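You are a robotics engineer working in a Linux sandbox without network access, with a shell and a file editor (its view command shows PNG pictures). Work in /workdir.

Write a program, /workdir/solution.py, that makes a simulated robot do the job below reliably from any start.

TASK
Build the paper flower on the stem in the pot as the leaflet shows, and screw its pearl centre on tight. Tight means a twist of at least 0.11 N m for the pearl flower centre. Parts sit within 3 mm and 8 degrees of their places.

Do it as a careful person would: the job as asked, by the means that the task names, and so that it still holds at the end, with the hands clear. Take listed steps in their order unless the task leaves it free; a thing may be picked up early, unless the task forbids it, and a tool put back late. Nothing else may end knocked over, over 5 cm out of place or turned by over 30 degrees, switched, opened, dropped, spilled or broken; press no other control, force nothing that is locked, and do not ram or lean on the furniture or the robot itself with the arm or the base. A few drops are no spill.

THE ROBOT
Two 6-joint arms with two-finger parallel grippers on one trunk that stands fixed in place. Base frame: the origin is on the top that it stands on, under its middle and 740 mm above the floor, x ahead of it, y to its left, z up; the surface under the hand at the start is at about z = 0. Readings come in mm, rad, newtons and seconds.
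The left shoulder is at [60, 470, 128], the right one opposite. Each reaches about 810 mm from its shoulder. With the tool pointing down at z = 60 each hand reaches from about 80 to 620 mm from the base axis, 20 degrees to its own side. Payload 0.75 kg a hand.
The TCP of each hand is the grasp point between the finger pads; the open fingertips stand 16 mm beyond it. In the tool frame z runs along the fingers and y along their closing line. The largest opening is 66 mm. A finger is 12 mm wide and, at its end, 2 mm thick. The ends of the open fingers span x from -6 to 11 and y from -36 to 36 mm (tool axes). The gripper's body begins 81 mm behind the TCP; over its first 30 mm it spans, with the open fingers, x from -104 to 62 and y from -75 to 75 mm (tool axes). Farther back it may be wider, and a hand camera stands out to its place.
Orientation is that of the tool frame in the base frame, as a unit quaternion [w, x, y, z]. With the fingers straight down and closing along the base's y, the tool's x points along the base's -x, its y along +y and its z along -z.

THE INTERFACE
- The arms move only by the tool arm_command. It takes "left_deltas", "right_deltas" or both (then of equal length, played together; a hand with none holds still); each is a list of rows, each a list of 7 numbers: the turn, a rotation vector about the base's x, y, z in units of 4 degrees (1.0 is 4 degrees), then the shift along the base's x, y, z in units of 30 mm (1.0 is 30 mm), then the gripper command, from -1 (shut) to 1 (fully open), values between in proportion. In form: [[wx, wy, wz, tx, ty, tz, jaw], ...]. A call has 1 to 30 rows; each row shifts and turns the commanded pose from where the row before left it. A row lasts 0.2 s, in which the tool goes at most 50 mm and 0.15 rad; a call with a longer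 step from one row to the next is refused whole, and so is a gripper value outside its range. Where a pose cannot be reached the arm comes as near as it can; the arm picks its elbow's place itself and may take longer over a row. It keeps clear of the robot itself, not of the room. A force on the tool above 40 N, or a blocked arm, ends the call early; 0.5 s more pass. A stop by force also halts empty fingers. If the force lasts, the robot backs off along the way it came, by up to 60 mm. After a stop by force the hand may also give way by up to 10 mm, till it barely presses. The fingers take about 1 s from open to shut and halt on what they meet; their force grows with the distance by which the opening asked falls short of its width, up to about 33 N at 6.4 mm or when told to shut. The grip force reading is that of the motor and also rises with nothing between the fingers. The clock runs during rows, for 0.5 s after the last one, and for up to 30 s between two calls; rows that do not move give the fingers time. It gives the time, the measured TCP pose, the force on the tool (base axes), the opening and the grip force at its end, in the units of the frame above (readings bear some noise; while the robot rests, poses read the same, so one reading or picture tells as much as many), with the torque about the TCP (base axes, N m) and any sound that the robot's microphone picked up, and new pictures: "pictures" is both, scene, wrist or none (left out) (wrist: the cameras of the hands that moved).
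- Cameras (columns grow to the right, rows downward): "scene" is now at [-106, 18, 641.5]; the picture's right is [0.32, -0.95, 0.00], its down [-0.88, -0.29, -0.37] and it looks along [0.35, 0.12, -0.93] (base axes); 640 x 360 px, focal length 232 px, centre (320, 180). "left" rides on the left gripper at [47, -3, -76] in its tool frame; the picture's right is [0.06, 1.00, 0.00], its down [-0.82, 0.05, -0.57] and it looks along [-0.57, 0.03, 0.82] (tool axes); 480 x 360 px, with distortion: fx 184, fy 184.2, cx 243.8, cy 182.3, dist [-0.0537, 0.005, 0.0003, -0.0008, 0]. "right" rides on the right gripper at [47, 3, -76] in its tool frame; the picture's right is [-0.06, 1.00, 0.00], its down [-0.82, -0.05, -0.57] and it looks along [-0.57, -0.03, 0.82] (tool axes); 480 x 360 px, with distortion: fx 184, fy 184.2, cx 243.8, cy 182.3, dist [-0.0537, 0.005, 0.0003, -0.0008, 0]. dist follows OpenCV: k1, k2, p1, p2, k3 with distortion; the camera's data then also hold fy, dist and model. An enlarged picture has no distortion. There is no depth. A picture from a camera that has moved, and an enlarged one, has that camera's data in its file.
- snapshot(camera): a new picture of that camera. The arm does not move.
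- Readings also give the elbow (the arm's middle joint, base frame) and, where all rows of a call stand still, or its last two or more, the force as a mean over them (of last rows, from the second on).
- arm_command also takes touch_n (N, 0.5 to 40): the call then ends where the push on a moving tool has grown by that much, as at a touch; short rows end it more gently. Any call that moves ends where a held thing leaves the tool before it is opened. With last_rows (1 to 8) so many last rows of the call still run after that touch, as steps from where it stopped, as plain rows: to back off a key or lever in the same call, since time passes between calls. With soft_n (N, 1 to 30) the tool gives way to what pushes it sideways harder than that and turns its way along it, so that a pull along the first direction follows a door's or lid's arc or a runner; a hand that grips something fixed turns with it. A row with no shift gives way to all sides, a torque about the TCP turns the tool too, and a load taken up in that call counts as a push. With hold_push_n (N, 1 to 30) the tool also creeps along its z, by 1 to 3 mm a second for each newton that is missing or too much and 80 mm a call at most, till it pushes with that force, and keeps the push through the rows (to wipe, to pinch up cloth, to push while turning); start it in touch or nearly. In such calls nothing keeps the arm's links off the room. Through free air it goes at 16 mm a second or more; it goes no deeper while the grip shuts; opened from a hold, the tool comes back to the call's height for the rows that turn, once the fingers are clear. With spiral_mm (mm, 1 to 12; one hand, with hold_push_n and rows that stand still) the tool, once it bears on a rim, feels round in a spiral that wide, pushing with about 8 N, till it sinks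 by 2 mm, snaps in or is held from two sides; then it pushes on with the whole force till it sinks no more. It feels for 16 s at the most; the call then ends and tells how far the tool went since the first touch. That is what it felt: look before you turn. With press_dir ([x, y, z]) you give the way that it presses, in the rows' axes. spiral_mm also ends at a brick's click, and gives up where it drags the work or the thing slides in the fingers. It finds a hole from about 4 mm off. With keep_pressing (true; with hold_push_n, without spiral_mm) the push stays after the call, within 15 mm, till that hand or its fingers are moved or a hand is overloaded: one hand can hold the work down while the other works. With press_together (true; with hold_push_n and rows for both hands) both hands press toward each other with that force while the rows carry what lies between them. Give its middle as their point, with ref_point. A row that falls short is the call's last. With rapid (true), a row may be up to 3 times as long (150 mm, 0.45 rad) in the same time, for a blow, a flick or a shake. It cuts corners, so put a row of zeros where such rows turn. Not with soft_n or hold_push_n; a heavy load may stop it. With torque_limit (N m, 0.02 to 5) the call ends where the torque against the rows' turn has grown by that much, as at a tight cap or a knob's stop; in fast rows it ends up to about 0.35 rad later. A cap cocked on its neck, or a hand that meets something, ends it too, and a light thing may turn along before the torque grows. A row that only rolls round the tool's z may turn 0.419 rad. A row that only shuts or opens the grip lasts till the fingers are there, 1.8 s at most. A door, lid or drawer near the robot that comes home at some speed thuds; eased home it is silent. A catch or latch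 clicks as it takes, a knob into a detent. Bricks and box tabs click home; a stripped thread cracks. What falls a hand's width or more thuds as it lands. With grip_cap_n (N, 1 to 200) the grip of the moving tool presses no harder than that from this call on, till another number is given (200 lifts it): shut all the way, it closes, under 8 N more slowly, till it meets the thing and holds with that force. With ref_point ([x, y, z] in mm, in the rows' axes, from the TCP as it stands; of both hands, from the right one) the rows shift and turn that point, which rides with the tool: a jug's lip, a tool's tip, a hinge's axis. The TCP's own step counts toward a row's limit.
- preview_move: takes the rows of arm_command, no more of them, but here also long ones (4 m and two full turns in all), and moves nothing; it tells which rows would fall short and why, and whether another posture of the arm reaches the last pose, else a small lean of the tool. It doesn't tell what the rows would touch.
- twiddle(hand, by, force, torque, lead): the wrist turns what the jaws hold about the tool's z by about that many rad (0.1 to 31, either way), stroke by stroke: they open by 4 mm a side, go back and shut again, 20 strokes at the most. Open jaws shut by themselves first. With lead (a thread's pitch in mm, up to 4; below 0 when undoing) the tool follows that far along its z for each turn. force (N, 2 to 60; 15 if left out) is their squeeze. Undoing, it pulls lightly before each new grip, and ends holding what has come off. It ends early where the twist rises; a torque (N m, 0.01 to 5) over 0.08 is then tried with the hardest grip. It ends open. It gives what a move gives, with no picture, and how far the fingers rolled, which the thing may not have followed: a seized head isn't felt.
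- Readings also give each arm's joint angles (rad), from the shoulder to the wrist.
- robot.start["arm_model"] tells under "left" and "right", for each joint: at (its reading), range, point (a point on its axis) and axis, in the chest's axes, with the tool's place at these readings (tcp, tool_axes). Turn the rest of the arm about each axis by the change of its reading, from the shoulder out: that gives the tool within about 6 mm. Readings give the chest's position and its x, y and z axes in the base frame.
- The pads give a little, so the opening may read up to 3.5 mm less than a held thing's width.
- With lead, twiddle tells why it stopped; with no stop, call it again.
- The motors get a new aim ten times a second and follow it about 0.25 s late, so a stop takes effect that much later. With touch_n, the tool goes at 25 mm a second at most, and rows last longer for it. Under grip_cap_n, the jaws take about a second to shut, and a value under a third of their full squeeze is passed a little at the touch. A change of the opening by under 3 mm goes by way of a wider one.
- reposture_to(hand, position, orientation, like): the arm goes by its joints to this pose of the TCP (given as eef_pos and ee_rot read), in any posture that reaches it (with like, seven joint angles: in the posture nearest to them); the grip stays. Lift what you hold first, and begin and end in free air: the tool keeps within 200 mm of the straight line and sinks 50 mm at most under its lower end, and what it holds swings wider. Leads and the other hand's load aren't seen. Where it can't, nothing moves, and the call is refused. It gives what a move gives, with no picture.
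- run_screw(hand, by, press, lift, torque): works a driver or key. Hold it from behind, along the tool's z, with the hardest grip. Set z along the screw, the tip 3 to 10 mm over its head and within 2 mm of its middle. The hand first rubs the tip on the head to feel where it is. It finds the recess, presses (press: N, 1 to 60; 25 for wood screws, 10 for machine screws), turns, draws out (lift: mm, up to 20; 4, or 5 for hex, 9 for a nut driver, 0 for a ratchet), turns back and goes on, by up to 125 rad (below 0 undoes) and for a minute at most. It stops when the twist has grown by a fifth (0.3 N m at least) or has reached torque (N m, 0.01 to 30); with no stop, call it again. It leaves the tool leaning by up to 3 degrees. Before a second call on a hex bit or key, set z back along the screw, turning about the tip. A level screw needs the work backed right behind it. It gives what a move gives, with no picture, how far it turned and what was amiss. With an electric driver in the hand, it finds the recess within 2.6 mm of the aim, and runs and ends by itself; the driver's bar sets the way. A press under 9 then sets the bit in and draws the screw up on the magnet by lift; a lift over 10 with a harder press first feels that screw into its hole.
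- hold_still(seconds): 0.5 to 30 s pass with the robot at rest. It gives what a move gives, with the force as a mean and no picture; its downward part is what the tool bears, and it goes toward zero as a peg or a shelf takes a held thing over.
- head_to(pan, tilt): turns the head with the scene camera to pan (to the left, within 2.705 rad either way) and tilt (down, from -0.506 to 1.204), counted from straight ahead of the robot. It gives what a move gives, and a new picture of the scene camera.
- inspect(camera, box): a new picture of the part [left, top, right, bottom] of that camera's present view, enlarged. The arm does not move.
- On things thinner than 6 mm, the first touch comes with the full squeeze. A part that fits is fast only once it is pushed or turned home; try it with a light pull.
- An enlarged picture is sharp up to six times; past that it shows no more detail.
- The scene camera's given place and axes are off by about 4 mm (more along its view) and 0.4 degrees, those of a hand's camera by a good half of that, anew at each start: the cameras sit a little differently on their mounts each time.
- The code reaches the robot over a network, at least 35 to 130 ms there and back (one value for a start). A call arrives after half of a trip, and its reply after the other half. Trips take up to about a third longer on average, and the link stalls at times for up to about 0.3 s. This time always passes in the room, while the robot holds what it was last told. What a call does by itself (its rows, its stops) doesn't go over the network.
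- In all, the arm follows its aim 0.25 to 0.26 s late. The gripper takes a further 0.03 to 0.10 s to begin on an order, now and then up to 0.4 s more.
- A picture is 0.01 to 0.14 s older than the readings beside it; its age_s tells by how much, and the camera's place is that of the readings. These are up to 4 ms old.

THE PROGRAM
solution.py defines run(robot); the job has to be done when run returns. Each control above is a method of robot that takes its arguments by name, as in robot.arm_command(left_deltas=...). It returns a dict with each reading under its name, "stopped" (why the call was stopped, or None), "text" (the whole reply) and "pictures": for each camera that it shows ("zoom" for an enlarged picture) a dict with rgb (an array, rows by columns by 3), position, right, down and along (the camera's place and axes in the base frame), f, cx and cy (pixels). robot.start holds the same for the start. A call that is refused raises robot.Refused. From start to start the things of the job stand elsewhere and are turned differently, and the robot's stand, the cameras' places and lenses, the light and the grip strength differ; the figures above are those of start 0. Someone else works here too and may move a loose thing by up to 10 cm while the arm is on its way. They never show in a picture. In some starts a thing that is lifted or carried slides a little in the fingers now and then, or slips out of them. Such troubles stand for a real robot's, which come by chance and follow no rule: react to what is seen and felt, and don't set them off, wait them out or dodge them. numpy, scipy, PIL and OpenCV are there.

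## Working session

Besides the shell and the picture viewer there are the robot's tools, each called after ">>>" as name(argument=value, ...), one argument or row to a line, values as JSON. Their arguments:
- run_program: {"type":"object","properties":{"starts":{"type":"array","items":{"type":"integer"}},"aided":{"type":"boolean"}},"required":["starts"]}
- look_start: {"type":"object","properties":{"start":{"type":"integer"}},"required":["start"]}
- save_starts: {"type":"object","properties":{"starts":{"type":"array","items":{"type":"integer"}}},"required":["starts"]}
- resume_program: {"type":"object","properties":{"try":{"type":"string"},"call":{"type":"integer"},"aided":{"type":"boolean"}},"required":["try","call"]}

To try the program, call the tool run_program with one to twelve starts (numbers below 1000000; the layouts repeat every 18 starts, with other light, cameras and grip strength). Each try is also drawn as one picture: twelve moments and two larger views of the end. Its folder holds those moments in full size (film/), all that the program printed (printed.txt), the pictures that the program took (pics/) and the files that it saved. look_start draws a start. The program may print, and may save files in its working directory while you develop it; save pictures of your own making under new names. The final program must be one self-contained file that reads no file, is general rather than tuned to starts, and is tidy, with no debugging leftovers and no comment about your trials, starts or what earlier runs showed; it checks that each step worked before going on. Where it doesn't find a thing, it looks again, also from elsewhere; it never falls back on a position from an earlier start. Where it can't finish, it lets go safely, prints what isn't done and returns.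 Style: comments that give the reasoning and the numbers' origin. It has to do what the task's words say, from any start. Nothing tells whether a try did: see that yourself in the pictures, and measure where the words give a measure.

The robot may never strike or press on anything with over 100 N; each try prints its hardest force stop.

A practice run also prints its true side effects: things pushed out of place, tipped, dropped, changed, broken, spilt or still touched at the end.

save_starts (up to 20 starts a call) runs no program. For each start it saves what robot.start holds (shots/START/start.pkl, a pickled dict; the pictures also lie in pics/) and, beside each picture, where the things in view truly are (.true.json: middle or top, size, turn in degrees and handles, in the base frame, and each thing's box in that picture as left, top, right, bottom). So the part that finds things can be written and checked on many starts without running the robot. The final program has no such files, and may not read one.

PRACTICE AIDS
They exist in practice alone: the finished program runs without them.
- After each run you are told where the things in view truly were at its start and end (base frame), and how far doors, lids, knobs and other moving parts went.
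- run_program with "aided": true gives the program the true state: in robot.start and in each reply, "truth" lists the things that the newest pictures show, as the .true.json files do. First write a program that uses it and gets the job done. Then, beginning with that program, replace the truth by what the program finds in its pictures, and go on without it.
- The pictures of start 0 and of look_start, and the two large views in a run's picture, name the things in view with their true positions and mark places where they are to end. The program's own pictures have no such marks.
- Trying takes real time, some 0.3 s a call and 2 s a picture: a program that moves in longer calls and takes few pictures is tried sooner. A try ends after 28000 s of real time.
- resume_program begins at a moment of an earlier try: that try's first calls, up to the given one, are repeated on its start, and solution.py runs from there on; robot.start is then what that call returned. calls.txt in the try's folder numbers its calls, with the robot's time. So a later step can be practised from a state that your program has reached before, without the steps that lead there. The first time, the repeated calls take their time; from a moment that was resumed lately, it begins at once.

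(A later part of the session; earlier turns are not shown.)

```bash
cd /workdir && ls && wc -l src/*.py dev/*.py && cat b.sh l.sh ed.py && cat src/10_geom.py src/30_motion.py
```

```text
__pycache__
an.py
b.sh
c3.py
c4.py
cal1.py
cal2.py
cal6.pkl
dev
ed.py
fr.py
l.sh
lay.py
lib.py
mont.py
pics
py
runs
shots
solution.py
src
start0
   146 src/10_geom.py
   317 src/20_calib.py
   335 src/30_motion.py
   305 src/40_shapes.py
    95 src/45_held.py
   157 src/50_survey.py
   276 src/60_job.py
    20 dev/base0.py
    26 dev/kin0.py
    34 dev/meas.py
    22 dev/offline.py
    54 dev/petals.py
    17 dev/rec.py
    22 dev/t1.py
    13 dev/t10.py
    16 dev/t11.py
    12 dev/t12.py
    16 dev/t2.py
    30 dev/t3.py
    41 dev/t4.py
    38 dev/t5.py
     6 dev/t6.py
     9 dev/t7.py
    22 dev/t8.py
    20 dev/t9.py
    82 dev/trace.py
    17 dev/tx.py
  2148 total
#!/bin/bash
cd /workdir; cat dev/rec.py src/*.py dev/trace.py dev/$1.py > solution.py; python -m py_compile solution.py; date
#!/bin/bash
# trace of the newest runs
cd /workdir; n=$(ls runs | tail -1 | cut -d_ -f1)
for d in runs/${n}_*; do echo "== $d"; grep -E "${1:-.}" $d/trace.txt | cut -c1-${2:-230}; tail -4 $d/printed.txt; done
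import os
os.chdir('/workdir')
def sub(f,a,b,n=1):
    s=open(f).read();assert s.count(a)>=1,(f,a);assert n==0 or s.count(a)==1,('many',f,a);open(f,'w').write(s.replace(a,b))
def cut(f,a,b,new):
    "replace from the start of a up to the start of b (None: the end)"
    s=open(f).read();i=s.index(a);j=len(s) if b is None else s.index(b,i+1);open(f,'w').write(s[:i]+new+s[j:])
import itertools
from collections import namedtuple
from functools import cached_property

import cv2
import numpy as np
from scipy.interpolate import CubicSpline
from scipy.spatial.transform import Rotation

# ------------------------------------------------------------------------------------------------
# Geometry. Millimetres and radians; a pose is a 4 x 4 matrix, and most helpers take stacks of them.
# ------------------------------------------------------------------------------------------------

DEG = np.pi / 180
UP = np.array([0.0, 0.0, 1.0])
norm = np.linalg.norm


def unit(v):
    return v / (norm(v, axis=-1, keepdims=True) + 1e-12)


def wrap(angle, period=2 * np.pi):
    return (angle + period / 2) % period - period / 2


def turn(axis, angle):
    """Turn about the x, y or z axis (0, 1, 2)."""
    angle = np.asarray(angle, float)
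    pose = np.zeros(angle.shape + (4, 4))
    i, j = (axis + 1) % 3, (axis + 2) % 3
    pose[..., axis, axis] = pose[..., 3, 3] = 1
    pose[..., i, i] = pose[..., j, j] = np.cos(angle)
    pose[..., j, i] = np.sin(angle)
    pose[..., i, j] = -pose[..., j, i]
    return pose


def shift(x=0.0, y=0.0, z=0.0):
    offset = np.stack(np.broadcast_arrays(x, y, z), -1)
    pose = np.tile(np.eye(4), offset.shape[:-1] + (1, 1))
    pose[..., :3, 3] = offset
    return pose


def motion(six):
    """Pose from a rotation vector and a shift."""
    pose = np.eye(4)
    pose[:3, :3] = cv2.Rodrigues(np.array(six[:3], float))[0]
    pose[:3, 3] = six[3:]
    return pose


def rotvec(pose):
    return Rotation.from_matrix(pose[..., :3, :3]).as_rotvec()


def inverse(pose):
    return np.linalg.inv(pose)


def apply(pose, points):
    points = np.asarray(points, float)
    if points.ndim == 1:
        return pose[..., :3, :3] @ points + pose[..., :3, 3]
    return points @ np.swapaxes(pose[..., :3, :3], -1, -2) + pose[..., None, :3, 3]


def between(a, b, share):
    """The pose that share of the way from a to b, on a straight line."""
    pose = a @ motion([*rotvec(inverse(a) @ b) * share, 0, 0, 0])
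    pose[:3, 3] += (b - a)[:3, 3] * share
    return pose


def tilt_of(pose):
    return np.arccos(np.clip(pose[..., 2, 2], -1, 1))


def yaw_of(pose):
    """Turn about the vertical that is left when the pose is stood upright the shortest way."""
    return np.arctan2(pose[1, 0] - pose[0, 1], pose[0, 0] + pose[1, 1])


def circle(radius, z, count):
    angle = np.arange(count) * 2 * np.pi / count
    return np.c_[radius * np.cos(angle), radius * np.sin(angle), np.full(count, float(z))]


class Chain:
    """One arm as robot.start["arm_model"] gives it: a turret, two links and a ball wrist."""

    JOINTS = [0, 1, 3, 4, 5, 6]  # the third of the seven readings is a fixed dummy

    def __init__(self, start, hand):
        model = start["arm_model"][hand]
        points = np.array(model["point"])
        upper = points[3] - points[1]
        self.limits = np.array(model["range"])[self.JOINTS]
        self.sense = model["axis"][0][2]  # the arms mirror each other
        self.shoulder = points[1] + np.round(start["chest position"])
        self.upper, self.fore = norm(upper), norm(points[5] - points[3])
        self.hand = norm(model["tcp"] - points[5])
        self.crank = np.arctan2(np.cross(model["axis"][1], UP) @ upper, upper[2]) - model["at"][1]

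    def links(self, q):
        """Elbow point, wrist point and tool pose."""
        q = np.moveaxis(np.asarray(q, float), -1, 0)
        turret = turn(2, self.sense * q[0])
        elbow = self.shoulder + (turret @ turn(1, q[1] + self.crank))[..., :3, 2] * self.upper
        fore = turret @ turn(1, q[1] + q[2])
        wrist = elbow + fore[..., :3, 2] * self.fore
        tool = fore @ turn(2, self.sense * q[3]) @ turn(1, q[4]) @ turn(2, self.sense * q[5])
        tool[..., :3, 3] = wrist + tool[..., :3, 2] * self.hand
        return elbow, wrist, tool

    def forward(self, q):
        return self.links(q)[2]

    def solve(self, tool):
        """Joint angles with the elbow up and the wrist bent forward. Out of reach, the elbow comes out straight."""
        reach = tool[..., :3, 3] - tool[..., :3, 2] * self.hand - self.shoulder
        heading = np.arctan2(reach[..., 1], reach[..., 0])
        cosine = ((reach ** 2).sum(-1) - self.upper ** 2 - self.fore ** 2) / (2 * self.upper * self.fore)
        bend = np.arccos(np.clip(cosine, -1, 1))
        lean = (np.arctan2(norm(reach[..., :2], axis=-1), reach[..., 2])
                - np.arctan2(self.fore * np.sin(bend), self.upper + self.fore * np.cos(bend)))
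        rest = turn(1, -lean - bend) @ turn(2, -heading) @ tool
        return np.stack([self.sense * heading, lean - self.crank, bend + self.crank,
                         self.sense * np.arctan2(rest[..., 1, 2], rest[..., 0, 2]), tilt_of(rest),
                         self.sense * np.arctan2(rest[..., 2, 1], -rest[..., 2, 0])], -1)

    def levers(self, q):
        """How far the weight hangs out beyond the shoulder and the elbow, in metres."""
        elbow, wrist, tool = self.links(q)
        out = turn(2, self.sense * np.asarray(q)[..., 0])[..., :3, 0]
        hand = (wrist + tool[..., :3, 3]) / 2
        fore = ((wrist + hand) / 2 - elbow) * out
        return np.stack([((elbow - self.shoulder) * out + 0.6 * fore).sum(-1), fore.sum(-1)], -1) / 1000

    def wrist_levers(self, q):
        """How fast the hand's direction sinks with the forearm's roll and with the wrist's bend."""
        q = np.moveaxis(np.asarray(q, float), -1, 0)
        pitch = q[1] + q[2]
        return np.stack([-np.sin(pitch) * np.sin(q[3]) * np.sin(q[4]),
                         np.cos(pitch) * np.sin(q[4]) + np.sin(pitch) * np.cos(q[3]) * np.cos(q[4])], -1)


# ------------------------------------------------------------------------------------------------
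# Moving the arms
# ------------------------------------------------------------------------------------------------

class Setback(Exception):
    """A step did not work. The caller looks again and retries, or gives up."""


FULL_OPENING = 66.0
# The hand without its fingers as balls (x, y, z, radius in tool axes), read off side views of it:
# rail, camera, bracket, motor, wrist.
HAND_BALLS = np.array([[2, y, -86, 22] for y in (-60, -30, 0, 30, 60)]
                      + [[52, 0, -83, 12], [33, 0, -88, 10], [-89, 0, -116, 30], [-55, 0, -122, 22],
                         [-10, 0, -115, 30], [0, 0, -160, 38], [0, 0, -200, 40]], float)
# One finger; y counts outward from its pad.
FINGER_BALLS = np.array([[3, 1, 11, 5], [3, 4, 0, 10], [3, 9, -20, 17], [3, 14, -46, 27]], float)
STIFFNESS = np.array([250, 250, 280, 60, 90, 10]) * 1e3  # N mm per rad of each joint, measured by pressing on the bench
NO_LOAD = np.zeros((0, 4))
# What is fixed to the bench, as upright cylinders (x, y, radius, bottom, top): the foot, clamp and
# leaning pole of the head's mast, and the arms' feet.
FIXTURES = np.array([[0, 0, 52, 0, 25], [0, 0, 40, 0, 95]]
                    + [[-0.25 * z + 10, 0, 32, z, z + 60] for z in range(60, 660, 60)]
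                    + [[60, y, radius, 0, top] for y in (-470, 470) for radius, top in ((102, 22), (68, 170))], float)
# Boxes (low corner, high corner): the back and side walls; and, with y counted from the middle of the
# left board, the neighbour's end of the bench with its tray of shirts.
WALLS = np.array([[[735, -999, 0], [999, 999, 999]], [[-999, -999, 0], [999, -640, 999]]], float)
NEIGHBOUR = np.array([[[195, 170, 0], [600, 999, 50]], [[205, 185, 0], [600, 999, 130]]], float)
LEAFLET_SIZE = (420, 297)  # A3
LEAFLET_STAND = shift(z=8) @ turn(1, 30 * DEG)  # its easel, seen from the middle of the lower edge


def box_gap(points, low, high):
    beyond = np.maximum(low - points, points - high)
    return norm(np.maximum(beyond, 0), axis=-1) + np.minimum(beyond.max(-1), 0)


class Room:
    """What the arms have to keep clear of."""

    def __init__(self):
        self.boxes = WALLS
        self.leaflet = None
        self.things = {}  # upright cylinders for each thing
        self.arms = {}

    def gap(self, balls, ignore=()):
        """Least distance between a set of balls and all things and arms that are not to be ignored."""
        points = balls[..., :3]
        gap = np.min([box_gap(points, *box) for box in self.boxes], 0)
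        if self.leaflet is not None:
            half, height = LEAFLET_SIZE[0] / 2, LEAFLET_SIZE[1]
            gap = np.minimum(gap, box_gap(apply(inverse(self.leaflet), points), [0, -half, -8], [200, half, height]))
        for x, y, radius, bottom, top in np.concatenate(
                [FIXTURES] + [shape for thing, shape in self.things.items() if thing not in ignore]):
            aside = np.hypot(points[..., 0] - x, points[..., 1] - y) - radius
            above = np.maximum(points[..., 2] - top, bottom - points[..., 2])
            gap = np.minimum(gap, np.where((aside > 0) & (above > 0), np.hypot(aside, above), np.maximum(aside, above)))
        for other in self.arms.values():
            if other.hand not in ignore:
                for *centre, radius in other.balls(other.q, FULL_OPENING):
                    gap = np.minimum(gap, norm(points - centre, axis=-1) - radius - 10)
        return (gap - balls[..., 3]).min(-1)


class Arm:
    """One arm, steered by its joints so that their friction can be allowed for."""

    def __init__(self, robot, hand, calibration, room):
        self.robot, self.hand, self.calibration, self.room = robot, hand, calibration, room
        self.chain = calibration.chains[hand]
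        self.side = np.sign(self.chain.shoulder[1])
        self.opening = FULL_OPENING  # as last ordered
        self.held, self.hold = None, None  # the part in the fingers, and its pose in tool axes
        self.note(robot.start)
        self.aim = self.q - np.mean(self.dead_band(self.q), 0)  # where the motors are taken to be aiming
        self.aim_weight = 2  # how many moves' worth of evidence there is for that
        room.arms[hand] = self

    def note(self, reply):
        self.q = read_joints(self.hand, reply)
        self.width = reply[self.hand + "_gripper_width"]

    @property
    def tool(self):
        return self.calibration.true_tool(self.hand, self.q)

    @property
    def load(self):
        """Balls of what is held, in tool axes."""
        return self.held.balls_at(self.hold) if self.held else NO_LOAD

    def joints_for(self, tool):
        return self.calibration.joints_for(self.hand, tool)

    def dead_band(self, q):
        """Reading minus aim of each joint after turning up, and after turning down (measured by
        stepping each to and fro). In between, friction holds the joint."""
        low = np.zeros(np.shape(q)) + [-3.3, -5.3, -5.4, -3.3, -2.7, -3.7]
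        high = np.zeros(np.shape(q)) + [2.8, 14.1, 5.5, 3.3, 5.7, 3.7]
        low[..., 1:3] += [28, 7] * self.chain.levers(q)  # sag and friction grow with the load
        high[..., 1:3] += [85, 25] * self.chain.levers(q)
        return low / 1000, high / 1000

    def balls(self, q, opening, load=None):
        """Fingers, hand, forearm, upper arm and load as balls in the base frame."""
        fingers = (FINGER_BALLS + [0, opening / 2, 0, 0])[:, None] * [[1, 1, 1, 1], [1, -1, 1, 1]]
        local = np.concatenate([fingers.reshape(-1, 4), HAND_BALLS, self.load if load is None else load])
        elbow, wrist, _ = self.chain.links(q)
        links = ([wrist + (elbow - wrist) * share for share in (0.15, 0.3, 0.5, 0.75, 1)]
                 + [elbow + (self.chain.shoulder - elbow) * 0.3])
        centres = np.concatenate([np.stack(links, -2),
                                  apply(self.calibration.true_tool(self.hand, q), local[:, :3])], -2)
        radii = np.broadcast_to(np.r_[36, 34, 30, 34, 42, 34, local[:, 3]], centres.shape[:-1])
        return np.concatenate([centres, radii[..., None]], -1)

    def reserve(self, q):
        """How far (rad) the posture is from a joint's end, a straight elbow or a straight wrist."""
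        ends = np.minimum(q - self.chain.limits[:, 0], self.chain.limits[:, 1] - q).min(-1)
        return np.min([ends - 0.04, q[..., 2] - self.chain.crank - 0.3, q[..., 4] - 0.3], 0)

    def clearance(self, q, opening=None, load=None, ignore=(), floor=True):
        """Least distance (mm) of the arm from the room and from itself; far below 0 if out of reach.
        Without floor, the fingertips and the load may come down to the bench."""
        balls = self.balls(q, max(self.opening, self.width) if opening is None else opening, load)
        body = balls[..., 10:14 + len(HAND_BALLS), :]  # from the fingers' roots to the wrist
        low = balls if floor else body
        gap = np.minimum(self.room.gap(balls, (self.hand, *ignore)), (low[..., 2] - low[..., 3]).min(-1) - BOARD_TOP)
        for k in range(3):
            apart = norm(body[..., :-3, :3] - balls[..., k:k + 1, :3], axis=-1) - body[..., :-3, 3]
            gap = np.minimum(gap, 3 * (apart.min(-1) - balls[..., k, 3]))  # known well, so it counts threefold
        return np.where(self.reserve(q) > 0, gap, -999)

    def follow(self, path, **options):
        """Play joint waypoints, one a row. A joint that is to turn is aimed at the edge of its dead band,
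        any other at the middle, where it stays put."""
        held, sense, aims = self.q.copy(), np.zeros(6), [self.aim]
        for q in np.clip(path, *(self.chain.limits + [0.015, -0.015]).T):
            turning = (abs(q - held) > 0.001) | ((q - held) * sense > 0)
            sense = np.where(turning, np.sign(q - held), sense)
            held = np.where(turning, q, held)
            low, high = self.dead_band(held)
            aim = held - (low + high) / 2 + sense * (high - low) / 2
            aims += list(self.spaced(aims[-1], aim, 48, 0.145))
        return self.play(aims[1:] + aims[-1:], **options)  # the arm needs a row more to get there

    def rest(self):
        """Take the pull off all joints, so that the arm does not creep on."""
        self.follow([self.q])

    def play(self, aims, **options):
        """Send the motors through these aims."""
        for first in range(0, len(aims), 30):
            part = np.array([self.aim, *aims[first:first + 30]])
            poses = self.chain.forward(part)
            rows = np.c_[rotvec(poses[1:] @ inverse(poses[:-1])) / (4 * DEG), np.diff(poses[:, :3, 3], axis=0) / 30,
                         np.full(len(part) - 1, 2 * self.opening / FULL_OPENING - 1)]
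            reply = self.robot.arm_command(**{self.hand + "_deltas": rows.tolist()}, **options)
            self.note(reply)
            self.aim = part[-1]
            if reply["stopped"] or "as far as the arm can" in reply["text"]:
                self.lose_aim()
                break
        return reply

    def lose_aim(self):
        """The robot has set the aim by itself, to where the arm was."""
        self.aim, self.aim_weight = self.q - np.clip(0, *self.dead_band(self.q)), 0.3

    def mend_aim(self, before):
        """After a free move, each joint that turned shows where the motors are really aiming.
        Stick-slip scatters that by 4 mrad, so it is averaged over the moves."""
        low, high = self.dead_band(self.q)
        lag = self.q - self.aim
        expected = np.where(self.q - before > 0.003, low, np.where(self.q - before < -0.003, high, np.clip(lag, low, high)))
        self.aim_weight = min(self.aim_weight + 1, 25) if abs(lag - expected).max() < 0.05 else 1.3
        self.aim = self.aim + (lag - expected) / self.aim_weight

    def spaced(self, start, end, stride, angle):
        """Waypoints after start, so close that the tool moves by stride (mm) and angle at most."""
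        poses = self.chain.forward(np.linspace(start, end, 9))
        need = max(norm(np.diff(poses[:, :3, 3], axis=0), axis=1).max() / stride,
                   norm(rotvec(poses[1:] @ inverse(poses[:-1])), axis=1).max() / angle, abs(end - start).max() / 8 / 0.15)
        return np.linspace(start, end, int(need * 8) + 2)[1:]

    def free_move(self, path):
        before = self.q if len(path) < 3 else path[-3]
        reply = self.follow(path)
        if reply["stopped"]:
            raise Setback(f"the {self.hand} arm was stopped: {reply['stopped']}")
        self.mend_aim(before if len(path) < 3 else before + self.q - path[-1])

    def line_to(self, tool, stride):
        start = self.tool
        count = int(max(norm((tool - start)[:3, 3]) / stride, norm(rotvec(tool @ inverse(start))) / 0.08)) + 1
        path = self.joints_for(np.array([between(start, tool, (k + 1) / count) for k in range(count)]))
        if self.reserve(path).min() < min(self.reserve(self.q), 0) - 0.12:
            raise Setback(f"the {self.hand} arm cannot reach that far")
        return path

    def glide(self, tool, stride=12.0):
        """Move the tool on a straight line."""
        self.free_move(self.line_to(tool, stride))
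        self.rest()

    def rates(self, point):
        """How fast a point of the tool moves with each joint (mm per rad)."""
        return (apply(self.calibration.true_tool(self.hand, self.q + np.eye(6) * 1e-3), point) - apply(self.tool, point)) * 1e3

    @property
    def strain(self):
        """How far each joint's aim lies beyond what friction accounts for: it presses on something."""
        low, high = self.dead_band(self.q)
        return self.aim - np.clip(self.aim, self.q - high, self.q - low)

    def nudge(self, point, step):
        """Move a point of the tool a little or, where it is held back, press that much harder. The shoulder
        lowers it. The two light wrist joints steer it: they stick least, and on their short lever a slip counts least."""
        turns = self.strain
        turns[[1, 3, 4]] += np.linalg.solve(self.rates(point)[[1, 3, 4]].T, step)
        if step[2] == 0:
            turns[:3] = 0
        self.follow([self.q + turns])

    def settle(self, point, target, tolerance):
        """Bring a point of the tool over the target."""
        for _ in range(8):
            miss = (target - apply(self.tool, point)) * [1, 1, 0]
            if norm(miss) < tolerance:
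                break
            self.nudge(point, 0.8 * miss)

    def feed(self, point, target, overshoot=9.0):
        """Lower a point of the tool to the target in small steps, steering it back onto the plumb line each time:
        on a chamfer the soft wrist would swerve and jam. Gives up once it is held back by overshoot (mm; 10 press
        with about 7 N). Tells whether it got there."""
        stalls = 0
        for _ in range(40):
            miss = target - apply(self.tool, point)
            stalled = -self.strain @ self.rates(point)[:, 2] > overshoot
            stalls += stalled
            if miss[2] > -0.5 or stalls > 3:
                break
            self.nudge(point, np.r_[np.clip(miss[:2], -1.5, 1.5), -0.1 if stalled else -2])
        return miss[2] > -0.5

    def route(self, goal):
        """Corners of a clear way through joint space: direct, or by one or two postures in between."""
        ends = np.array([self.q, goal])
        margins = np.minimum(self.clearance(ends) - 2, 20)
        places = self.chain.forward(ends)[:, :3, 3]

        def clear(a, b):
            # 20 mm are kept, except next to an end that itself has less.
            path = np.linspace(a, b, 28, axis=-2)
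            away = norm(self.chain.forward(path)[..., None, :3, 3] - places, axis=-1)
            return (self.clearance(path) > np.minimum((margins + away / 6).min(-1), 20)).all(-1)

        def length(a, b):
            return norm((a - b) * [3, 3, 2, 1, 1, 0.7], axis=-1)

        if clear(*ends):
            return [goal]
        random = np.random.default_rng(0)
        vias = (self.q + (goal - self.q) * random.uniform(-0.1, 1.1, (1500, 6)) + random.uniform(0.1, 1, (1500, 1))
                * random.normal([0, -0.4, 0, 0, 0, 0], [0.3, 0.3, 0.4, 0.3, 0.4, 0.3], (1500, 6)))
        vias = vias[self.clearance(vias) > 20]
        vias = vias[np.argsort(length(self.q, vias) + length(vias, goal))]
        firsts, seconds = [], []
        for batch in np.array_split(vias, 30):
            there, back = clear(self.q, batch), clear(batch, goal)
            if (there & back).any():
                return [batch[there & back][0], goal]
            firsts, seconds = firsts + list(batch[there][:2]), seconds + list(batch[back][:2])
            if len(firsts) > 5 and len(seconds) > 5:
                pairs = np.array(list(itertools.product(firsts[-6:], seconds[-6:])))
                pairs = pairs[clear(pairs[:, 0], pairs[:, 1])]
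                if len(pairs):
                    return [*pairs[0], goal]
        raise Setback(f"no clear way for the {self.hand} arm")

    def travel(self, goal):
        """Go to a posture by a clear way."""
        for _ in range(3):
            corners = [self.q] + self.route(goal)
            path = np.concatenate([self.spaced(a, b, 35, 0.125) for a, b in zip(corners, corners[1:])])
            self.free_move(path)
            if abs(self.q - goal).max() < 0.03:
                return
        raise Setback(f"the {self.hand} arm does not get to its goal")

    def park(self):
        """Up and out to its own side, where the arm hides nothing from the head."""
        goal = self.chain.solve(shift(250, 480 * self.side, 300) @ turn(1, 165 * DEG))
        if abs(self.q - goal).max() > 0.1:
            self.travel(goal)

    def set_opening(self, opening):
        self.opening = opening
        rows = [[0.0] * 6 + [2 * opening / FULL_OPENING - 1]] * 2
        self.note(self.robot.arm_command(**{self.hand + "_deltas": rows}))


class Eyes:
    """Takes pictures."""

    def __init__(self, robot, calibration, room):
        self.robot, self.calibration, self.room = robot, calibration, room
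        self.wide = {camera: View(picture, camera, calibration) for camera, picture in robot.start["pictures"].items()}

    def turn_head(self, pan, tilt):
        picture = self.robot.head_to(pan=pan, tilt=tilt)["pictures"]["scene"]
        self.wide["scene"] = View(picture, "scene", self.calibration)
        return self.wide["scene"]

    def snapshot(self, camera):
        self.wide[camera] = View(self.robot.snapshot(camera=camera)["pictures"][camera], camera, self.calibration)
        return self.wide[camera]

    def zoom(self, camera, points):
        """An enlarged picture that holds these points."""
        wide = self.wide[camera]
        if camera == "scene":
            pose = self.calibration.camera_poses([wide])[0]
        else:
            pose = self.room.arms[camera].tool @ self.calibration.mount(camera)
        pixels = np.clip(wide.project(points, pose), 0, wide.size)
        size = wide.size * np.clip((np.ptp(pixels, axis=0) / wide.size).max(), 1 / 6, 0.95)  # sharp up to six times
        corner = np.clip((pixels.min(0) + pixels.max(0) - size) / 2, 0, wide.size - size)
        box = np.round(np.r_[corner, corner + size]).astype(int).tolist()
        return View(self.robot.inspect(camera=camera, box=box)["pictures"]["zoom"], camera, self.calibration)

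    def zoom_on(self, camera, centre, radius):
        return self.zoom(camera, centre + np.r_[circle(radius, 0, 12), [UP * radius, -UP * radius]])
```

```bash
cd /workdir && cat src/60_job.py
```

```text
# ------------------------------------------------------------------------------------------------
# The job
# ------------------------------------------------------------------------------------------------

# Turn of each ring's first petal from the first leaf, as the leaflet's steps and its view from above show.
TURNS = {CALYX: 54 * DEG, PURPLE: 30 * DEG, PINK: 0.0, WHITE: 0.0}
PINCH = np.array([2.5, 0, 16])  # the point of the fingers' ends through which a held part's axis runs
HEADINGS = np.arange(60) * 6 * DEG  # 6 degrees divide the symmetry of every part
HOVER = STEM_TOP + 30  # at this height a part is brought over the stem
EASE = 6.0  # the open fingers stand so far off a hub

LEANS = np.array([26, 32, 18, 38]) * DEG  # of the hand against a held part's axis, best first
PEARL_LEANS = np.array([0, -10, -18, -26, -34, -42]) * DEG  # the farther the pot, the more the hand has to lean
PITCH = 1.25  # of an M8 thread

Grip = namedtuple("Grip", "arm hold")  # hold: the part's pose in tool axes


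def hold_of(part, lean, spin):
    """The part's pose in the hand. With a lean of 29 degrees the hand's camera looks down its hole."""
    low_corner = 28.0 if part is SLEEVE else 3.0  # the petals spring from the lowest 2 mm of a hub
    pinch = PINCH if lean else FINGERTIPS  # held straight, the part lies on the axis of the last joint
    return shift(*pinch) @ turn(1, np.pi - lean) @ turn(2, spin) @ shift(z=-low_corner - 4.5 * abs(np.sin(lean)))


class Job:
    def __init__(self, robot):
        self.robot = robot
        self.calibration, self.room = Calibration(robot.start), Room()
        self.arms = [Arm(robot, hand, self.calibration, self.room) for hand in HANDS]
        self.eyes = Eyes(robot, self.calibration, self.room)
        self.survey = Survey(self.eyes, self.calibration, self.room)
        self.stack = self.survey.stack
        self.leaf_yaw = None
        self.offsets = {hand: np.zeros(3) for hand in HANDS}  # where each hand saw the stem, less where the head did

    def calibrate(self):
        survey, calibration = self.survey, self.calibration
        self.room.things[POT] = np.array([[300, -30, 220, 0, STEM_TOP]])  # until it is seen, it may be anywhere here
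        survey.stand_back()
        view = self.eyes.turn_head(0, 1.05)
        if not (calibration.find_boards(view) and calibration.add(view)):
            raise Setback("the two boards are not to be seen")
        self.room.boxes = np.r_[WALLS, NEIGHBOUR + calibration.board_poses()[0][:3, 3] * [0, 1, 0]]
        survey.find_leaflet()
        for arm, board in zip(self.arms, calibration.board_poses()):
            good = 0
            for _ in range(20):
                target = board[:3, 3] * [1, survey.random.uniform(0, 1), 1]
                if good < 9 and survey.look_at(arm, target, survey.random.uniform(300, 420), (5, 35)):
                    if arm.hand not in calibration.fingertips:
                        self.sight_fingers(arm)
                    good += calibration.add(self.eyes.snapshot(arm.hand))
            if good < 6:
                raise Setback(f"the {arm.hand} hand's camera does not make out the boards")
            arm.park()

    def sight_fingers(self, arm):
        """Where the fingertips show in the picture fixes the camera's seat on the hand."""
        view = self.eyes.zoom_on(arm.hand, apply(arm.tool, FINGERTIPS), arm.width / 2 + 10)
        fit = fit_outline([view], Fingers(arm.width), arm.tool, [0.003] * 3 + [3] * 3, (8, 4, 1.5, 0.6))
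        if fit.quality > SURE:
            self.calibration.fingertips[arm.hand] = apply(inverse(view.pose) @ fit.pose, FINGERTIPS)

    def stem_for(self, arm):
        """The foot of the stem's axis, as this hand has to aim for it."""
        return self.survey.pot + self.offsets[arm.hand]

    def yaws_for(self, part):
        if part in TURNS:
            return self.leaf_yaw + TURNS[part] + np.arange(part.fold) * 2 * np.pi / part.fold
        return HEADINGS[::2]

    def merit(self, arm, tools, part, ignore):
        """Millimetres of clearance up to 25, and up to 10 more for room in the joints; under 4 will not do."""
        q = arm.joints_for(tools)
        gap = arm.clearance(q, 2 * (part.radius + EASE), NO_LOAD, (*HANDS, *ignore), floor=False)
        return np.where(gap > 4, np.minimum(gap, 25) + 25 * np.minimum(arm.reserve(q), 0.4) - abs(q[..., 5]) / 2, -999)

    def stem_merits(self, arm, part, holds):
        """For each hold and each yaw that the leaflet allows, how well the arm can thread the part."""
        poses = shift(*self.stem_for(arm)) @ turn(2, self.yaws_for(part)) @ inverse(holds)[..., None, :, :]
        return np.minimum(*(self.merit(arm, shift(z=z) @ poses, part, (POT, part)) for z in (HOVER, seat_of(part) + 10)))

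    def choose_grip(self, part, pose):
        choices = []
        leans, spins = (PEARL_LEANS, HEADINGS[::5]) if part is PEARL else (LEANS, HEADINGS)
        for arm, lean in itertools.product(self.arms, leans):
            holds = hold_of(part, lean, spins)
            tools = pose @ inverse(holds)
            merit = np.min([self.merit(arm, shift(z=z) @ tools, part, (part,)) for z in (0, 30, 70)]
                           + [self.stem_merits(arm, part, holds).max(1)], 0) - 25 * abs(lean - leans[0])
            corners = apply(tools, list(itertools.product((-2, 9), np.array([-1, 1]) * (part.radius + EASE), [16])))
            merit[(corners[..., 2] - self.calibration.floor(corners, 1.0)).min(1) < -2] -= 20
            choices.append((merit.max(), Grip(arm, holds[merit.argmax()])))
        merit, grip = max(choices, key=lambda choice: choice[0])
        if merit < -100:
            raise Setback(f"no hand can take the {part.name} to the stem")
        return grip

    def pick(self, part, sighting, grip):
        """Two looks on the way down, at the angle of the grasp, so that what errors are left cancel."""
        arm, hold = grip
        pose, views = sighting.pose, [sighting.view]
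        arm.opening = FULL_OPENING
        arm.travel(arm.joints_for(shift(z=70) @ pose @ inverse(hold)))
        for height, radius in ((22, part.span + 20), (0, 30)):
            view = self.eyes.zoom_on(arm.hand, apply(pose, part.middle), radius)
            views.insert(0, view)
            if part is PEARL:
                near = fit = sight_pearl(view, pose, 12)
            else:
                near = recognise(view, part, [pose], 12, [0.03, 0.03, 0.1, 3, 3, 3])
                fit = fit_outline(views, part, near.pose, LOOSE)
            if near.quality < SURE or fit.quality < SURE:
                raise Setback(f"the {part.name} is not where it was")
            pose = fit.pose
            arm.opening = 2 * (part.radius + EASE + height / 2)
            arm.glide(shift(z=height) @ pose @ inverse(hold), 4 + height / 3)
        arm.settle(PINCH, apply(pose @ inverse(hold), PINCH), 1.0)
        hold = inverse(arm.tool) @ pose
        hold[1, 3] -= apply(hold, part.middle)[1]  # the fingers centre it
        arm.held, arm.hold = part, hold
        arm.set_opening(0)
        self.check_grip(arm)
        del self.room.things[part]
        arm.glide(shift(z=60) @ arm.tool)

    def check_grip(self, arm):
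        if not -4.5 < arm.width - 2 * arm.held.radius < 2.5:
            raise Setback(f"the {arm.held.name} is not in the fingers")

    def sight_held(self, arm):
        """The part's pose in the hand as it is now: it may have slid."""
        arm.rest()
        self.check_grip(arm)
        part, pose = arm.held, arm.tool @ arm.hold
        view = self.eyes.zoom_on(arm.hand, apply(pose, UP * part.height), part.radius + (8 if part is PEARL else 5))
        hub = sight_pearl(view, pose, 8) if part is PEARL else sight_hub(view, part, pose)
        if hub.quality < 0.45:
            raise Setback(f"the {part.name} has shifted in the fingers")
        arm.hold = inverse(arm.tool) @ hub.pose
        return hub

    def tool_for(self, arm, yaw, z):
        """The tool's pose with its part on the stem's axis."""
        return shift(*self.stem_for(arm) + UP * z) @ turn(2, yaw) @ inverse(arm.hold)

    def bring_to_stem(self, arm):
        yaw = self.yaws_for(arm.held)[self.stem_merits(arm, arm.held, arm.hold).argmax()]
        arm.travel(arm.joints_for(self.tool_for(arm, yaw, HOVER)))
        return yaw

    def thread_on(self, arm, yaw):
        part = arm.held
        for _ in range(4):
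            arm.glide(self.tool_for(arm, yaw, STEM_TOP + 8), 4)
            for tolerance in (1.0, 0.6):
                hub = self.sight_held(arm)
                foot = sight_tip(hub.view, part, hub.pose, self.survey.thread, self.stem_for(arm))
                if foot is None:
                    raise Setback(f"the stem does not show through the {part.name}")
                self.offsets[arm.hand][:2] = (foot - self.survey.pot)[:2]
                arm.settle(arm.hold[:3, 3], foot, tolerance)
            if arm.feed(arm.hold[:3, 3], foot + UP * (STEM_TOP - 9)):
                return
        raise Setback(f"the {part.name} does not go onto the stem")

    def sight_stem_end(self, arm, yaw):
        """The pearl has no hole to look through, so the hand looks past it on either side."""
        foot, views = self.stem_for(arm), []
        over = arm.joints_for(self.tool_for(arm, yaw, HOVER))
        for swing in (-0.05, 0.05):  # only the turret moves, so the two places are known well
            arm.free_move([over + np.eye(6)[0] * swing])
            arm.rest()
            views.append(self.eyes.zoom_on(arm.hand, foot + Thread.middle, 18))
        hub = triangulate(views, foot + UP * seat_of(PEARL), STAMENS.radius, 8)
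        tip = triangulate(views, hub.pose[:3, 3] + UP * (STEM_TOP - seat_of(PEARL)), 3.1, 2)
        if hub.quality < 0.35 or tip.quality < SURE:
            raise Setback("the stem's end is not where it was")
        self.offsets[arm.hand] = tip.pose[:3, 3] - UP * STEM_TOP - self.survey.pot

    def start_pearl(self, arm, yaw):
        for _ in range(4):
            self.sight_stem_end(arm, yaw)
            self.sight_held(arm)
            arm.glide(self.tool_for(arm, yaw, STEM_TOP + 20))
            arm.glide(self.tool_for(arm, yaw, STEM_TOP + 7), 4)
            arm.settle(arm.hold[:3, 3], self.stem_for(arm), 0.5)
            arm.feed(arm.hold[:3, 3], self.stem_for(arm) + UP * (STEM_TOP - 7), 6)
            if (arm.tool @ arm.hold)[2, 3] - self.stem_for(arm)[2] < STEM_TOP - 2.2:
                return
            arm.glide(self.tool_for(arm, yaw, HOVER))
        raise Setback("the pearl does not go onto the stem")

    def arc(self, arm, tool, centre, angles):
        """Postures in which the tool is turned clockwise by these angles about the plumb line through centre."""
        return arm.joints_for(shift(*centre) @ turn(2, -angles) @ shift(*-centre) @ tool)

    def room_to_turn(self, arm, tool, centre, sense=1):
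        angles = np.arange(120) * 3 * DEG
        q = self.arc(arm, tool, centre, sense * angles)
        free = (arm.clearance(q, 2 * (PEARL.radius + EASE), NO_LOAD, (POT, *HANDS)) > 10) & (arm.reserve(q) > 0.04)
        free[1:] &= abs(np.diff(q, axis=0)).max(1) < 1
        return angles[max(free.argmin() - 1, 0)]

    def choose_wrench(self, centre):
        """The grip that allows the longest strokes, and the yaw at which they begin."""
        choices = []
        for arm, lean in itertools.product(self.arms, PEARL_LEANS):
            hold, (x, y, _) = hold_of(PEARL, lean, 0), centre - arm.chain.shoulder
            tool = shift(*centre) @ turn(2, np.arctan2(y, x)) @ inverse(hold)
            back, ahead = (self.room_to_turn(arm, tool, centre, sense) for sense in (-1, 1))
            choices.append((back + ahead - abs(lean) * (ahead > 0), Grip(arm, hold), np.arctan2(y, x) + back))
        return max(choices, key=lambda choice: choice[0])[1:]

    def take_pearl(self, grip, pose, first_yaw):
        """Turn the open hand back round the pearl, and grip two of its flats. Gives the pearl's pose."""
        arm, hold = grip
        for _ in range(3):
            centre, yaw = pose[:3, 3], first_yaw - (first_yaw - yaw_of(pose)) % (30 * DEG)
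            tool = shift(*centre) @ turn(2, yaw) @ inverse(hold)
            way = (yaw - yaw_of(arm.tool @ hold) + 20 * DEG) % (2 * np.pi) - 20 * DEG
            if abs(way) < 5 * DEG and norm(apply(arm.tool, hold[:3, 3]) - centre) < 2.5:
                break
            arm.free_move(self.arc(arm, tool, centre, np.linspace(way, 0, int(abs(way) / 0.12) + 3)[1:]))
            arm.rest()
            sighting = sight_pearl(self.eyes.zoom_on(arm.hand, centre + UP * 12, 24), pose, 9)
            if sighting.quality < SURE:
                raise Setback("the pearl is not where it was")
            pose = shift(*apply(sighting.pose, UP * 12) - UP * 12) @ turn(2, yaw_of(sighting.pose))
        arm.settle(hold[:3, 3], pose[:3, 3], 0.4)
        arm.held, arm.hold = PEARL, inverse(arm.tool) @ pose
        arm.set_opening(0)
        self.check_grip(arm)
        return pose

    def twist(self, arm, angle, step, press, **options):
        """Turn the held pearl clockwise, bearing down on it so that the pot stands firm."""
        point = arm.hold[:3, 3]
        angles = np.linspace(0, angle, int(angle / step) + 2)[1:]
        if norm(point[:2]) < 1.5 and tilt_of(arm.tool) > 176 * DEG:
            path = arm.q + np.outer(angles, np.eye(6)[5]) * arm.chain.sense
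        else:
            path = self.arc(arm, arm.tool, apply(arm.tool, point), angles)
        return arm.follow(path - arm.rates(point)[:, 2] * press / STIFFNESS, **options)

    def put_on(self, part):
        self.survey.stand_back()
        self.survey.find_pot()
        sighting = self.survey.find_part(part)
        grip = self.choose_grip(part, sighting.pose)
        arm = grip.arm
        self.pick(part, sighting, grip)
        yaw = self.bring_to_stem(arm)
        self.thread_on(arm, yaw)
        lowest = max(seat_of(part) + 2, STEM_TOP - 80 - (35 if part is SLEEVE else 10))
        arm.glide(self.tool_for(arm, yaw, lowest), 6)
        arm.set_opening(2 * (part.radius + EASE))
        arm.held = None
        arm.glide(self.tool_for(arm, yaw, HOVER))
        self.stack.append(part)
        self.survey.note_pot(self.survey.pot)
        self.survey.stand_back()
        sighting = self.survey.examine("scene", part, self.survey.pot)
        if part is LEAVES:
            self.leaf_yaw = yaw_of(sighting.pose)

    def take_stock(self):
        self.survey.stand_back()
        self.survey.find_leaflet()
        self.survey.find_pot()
        for part in PARTS:
            self.survey.find_part(part)
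```

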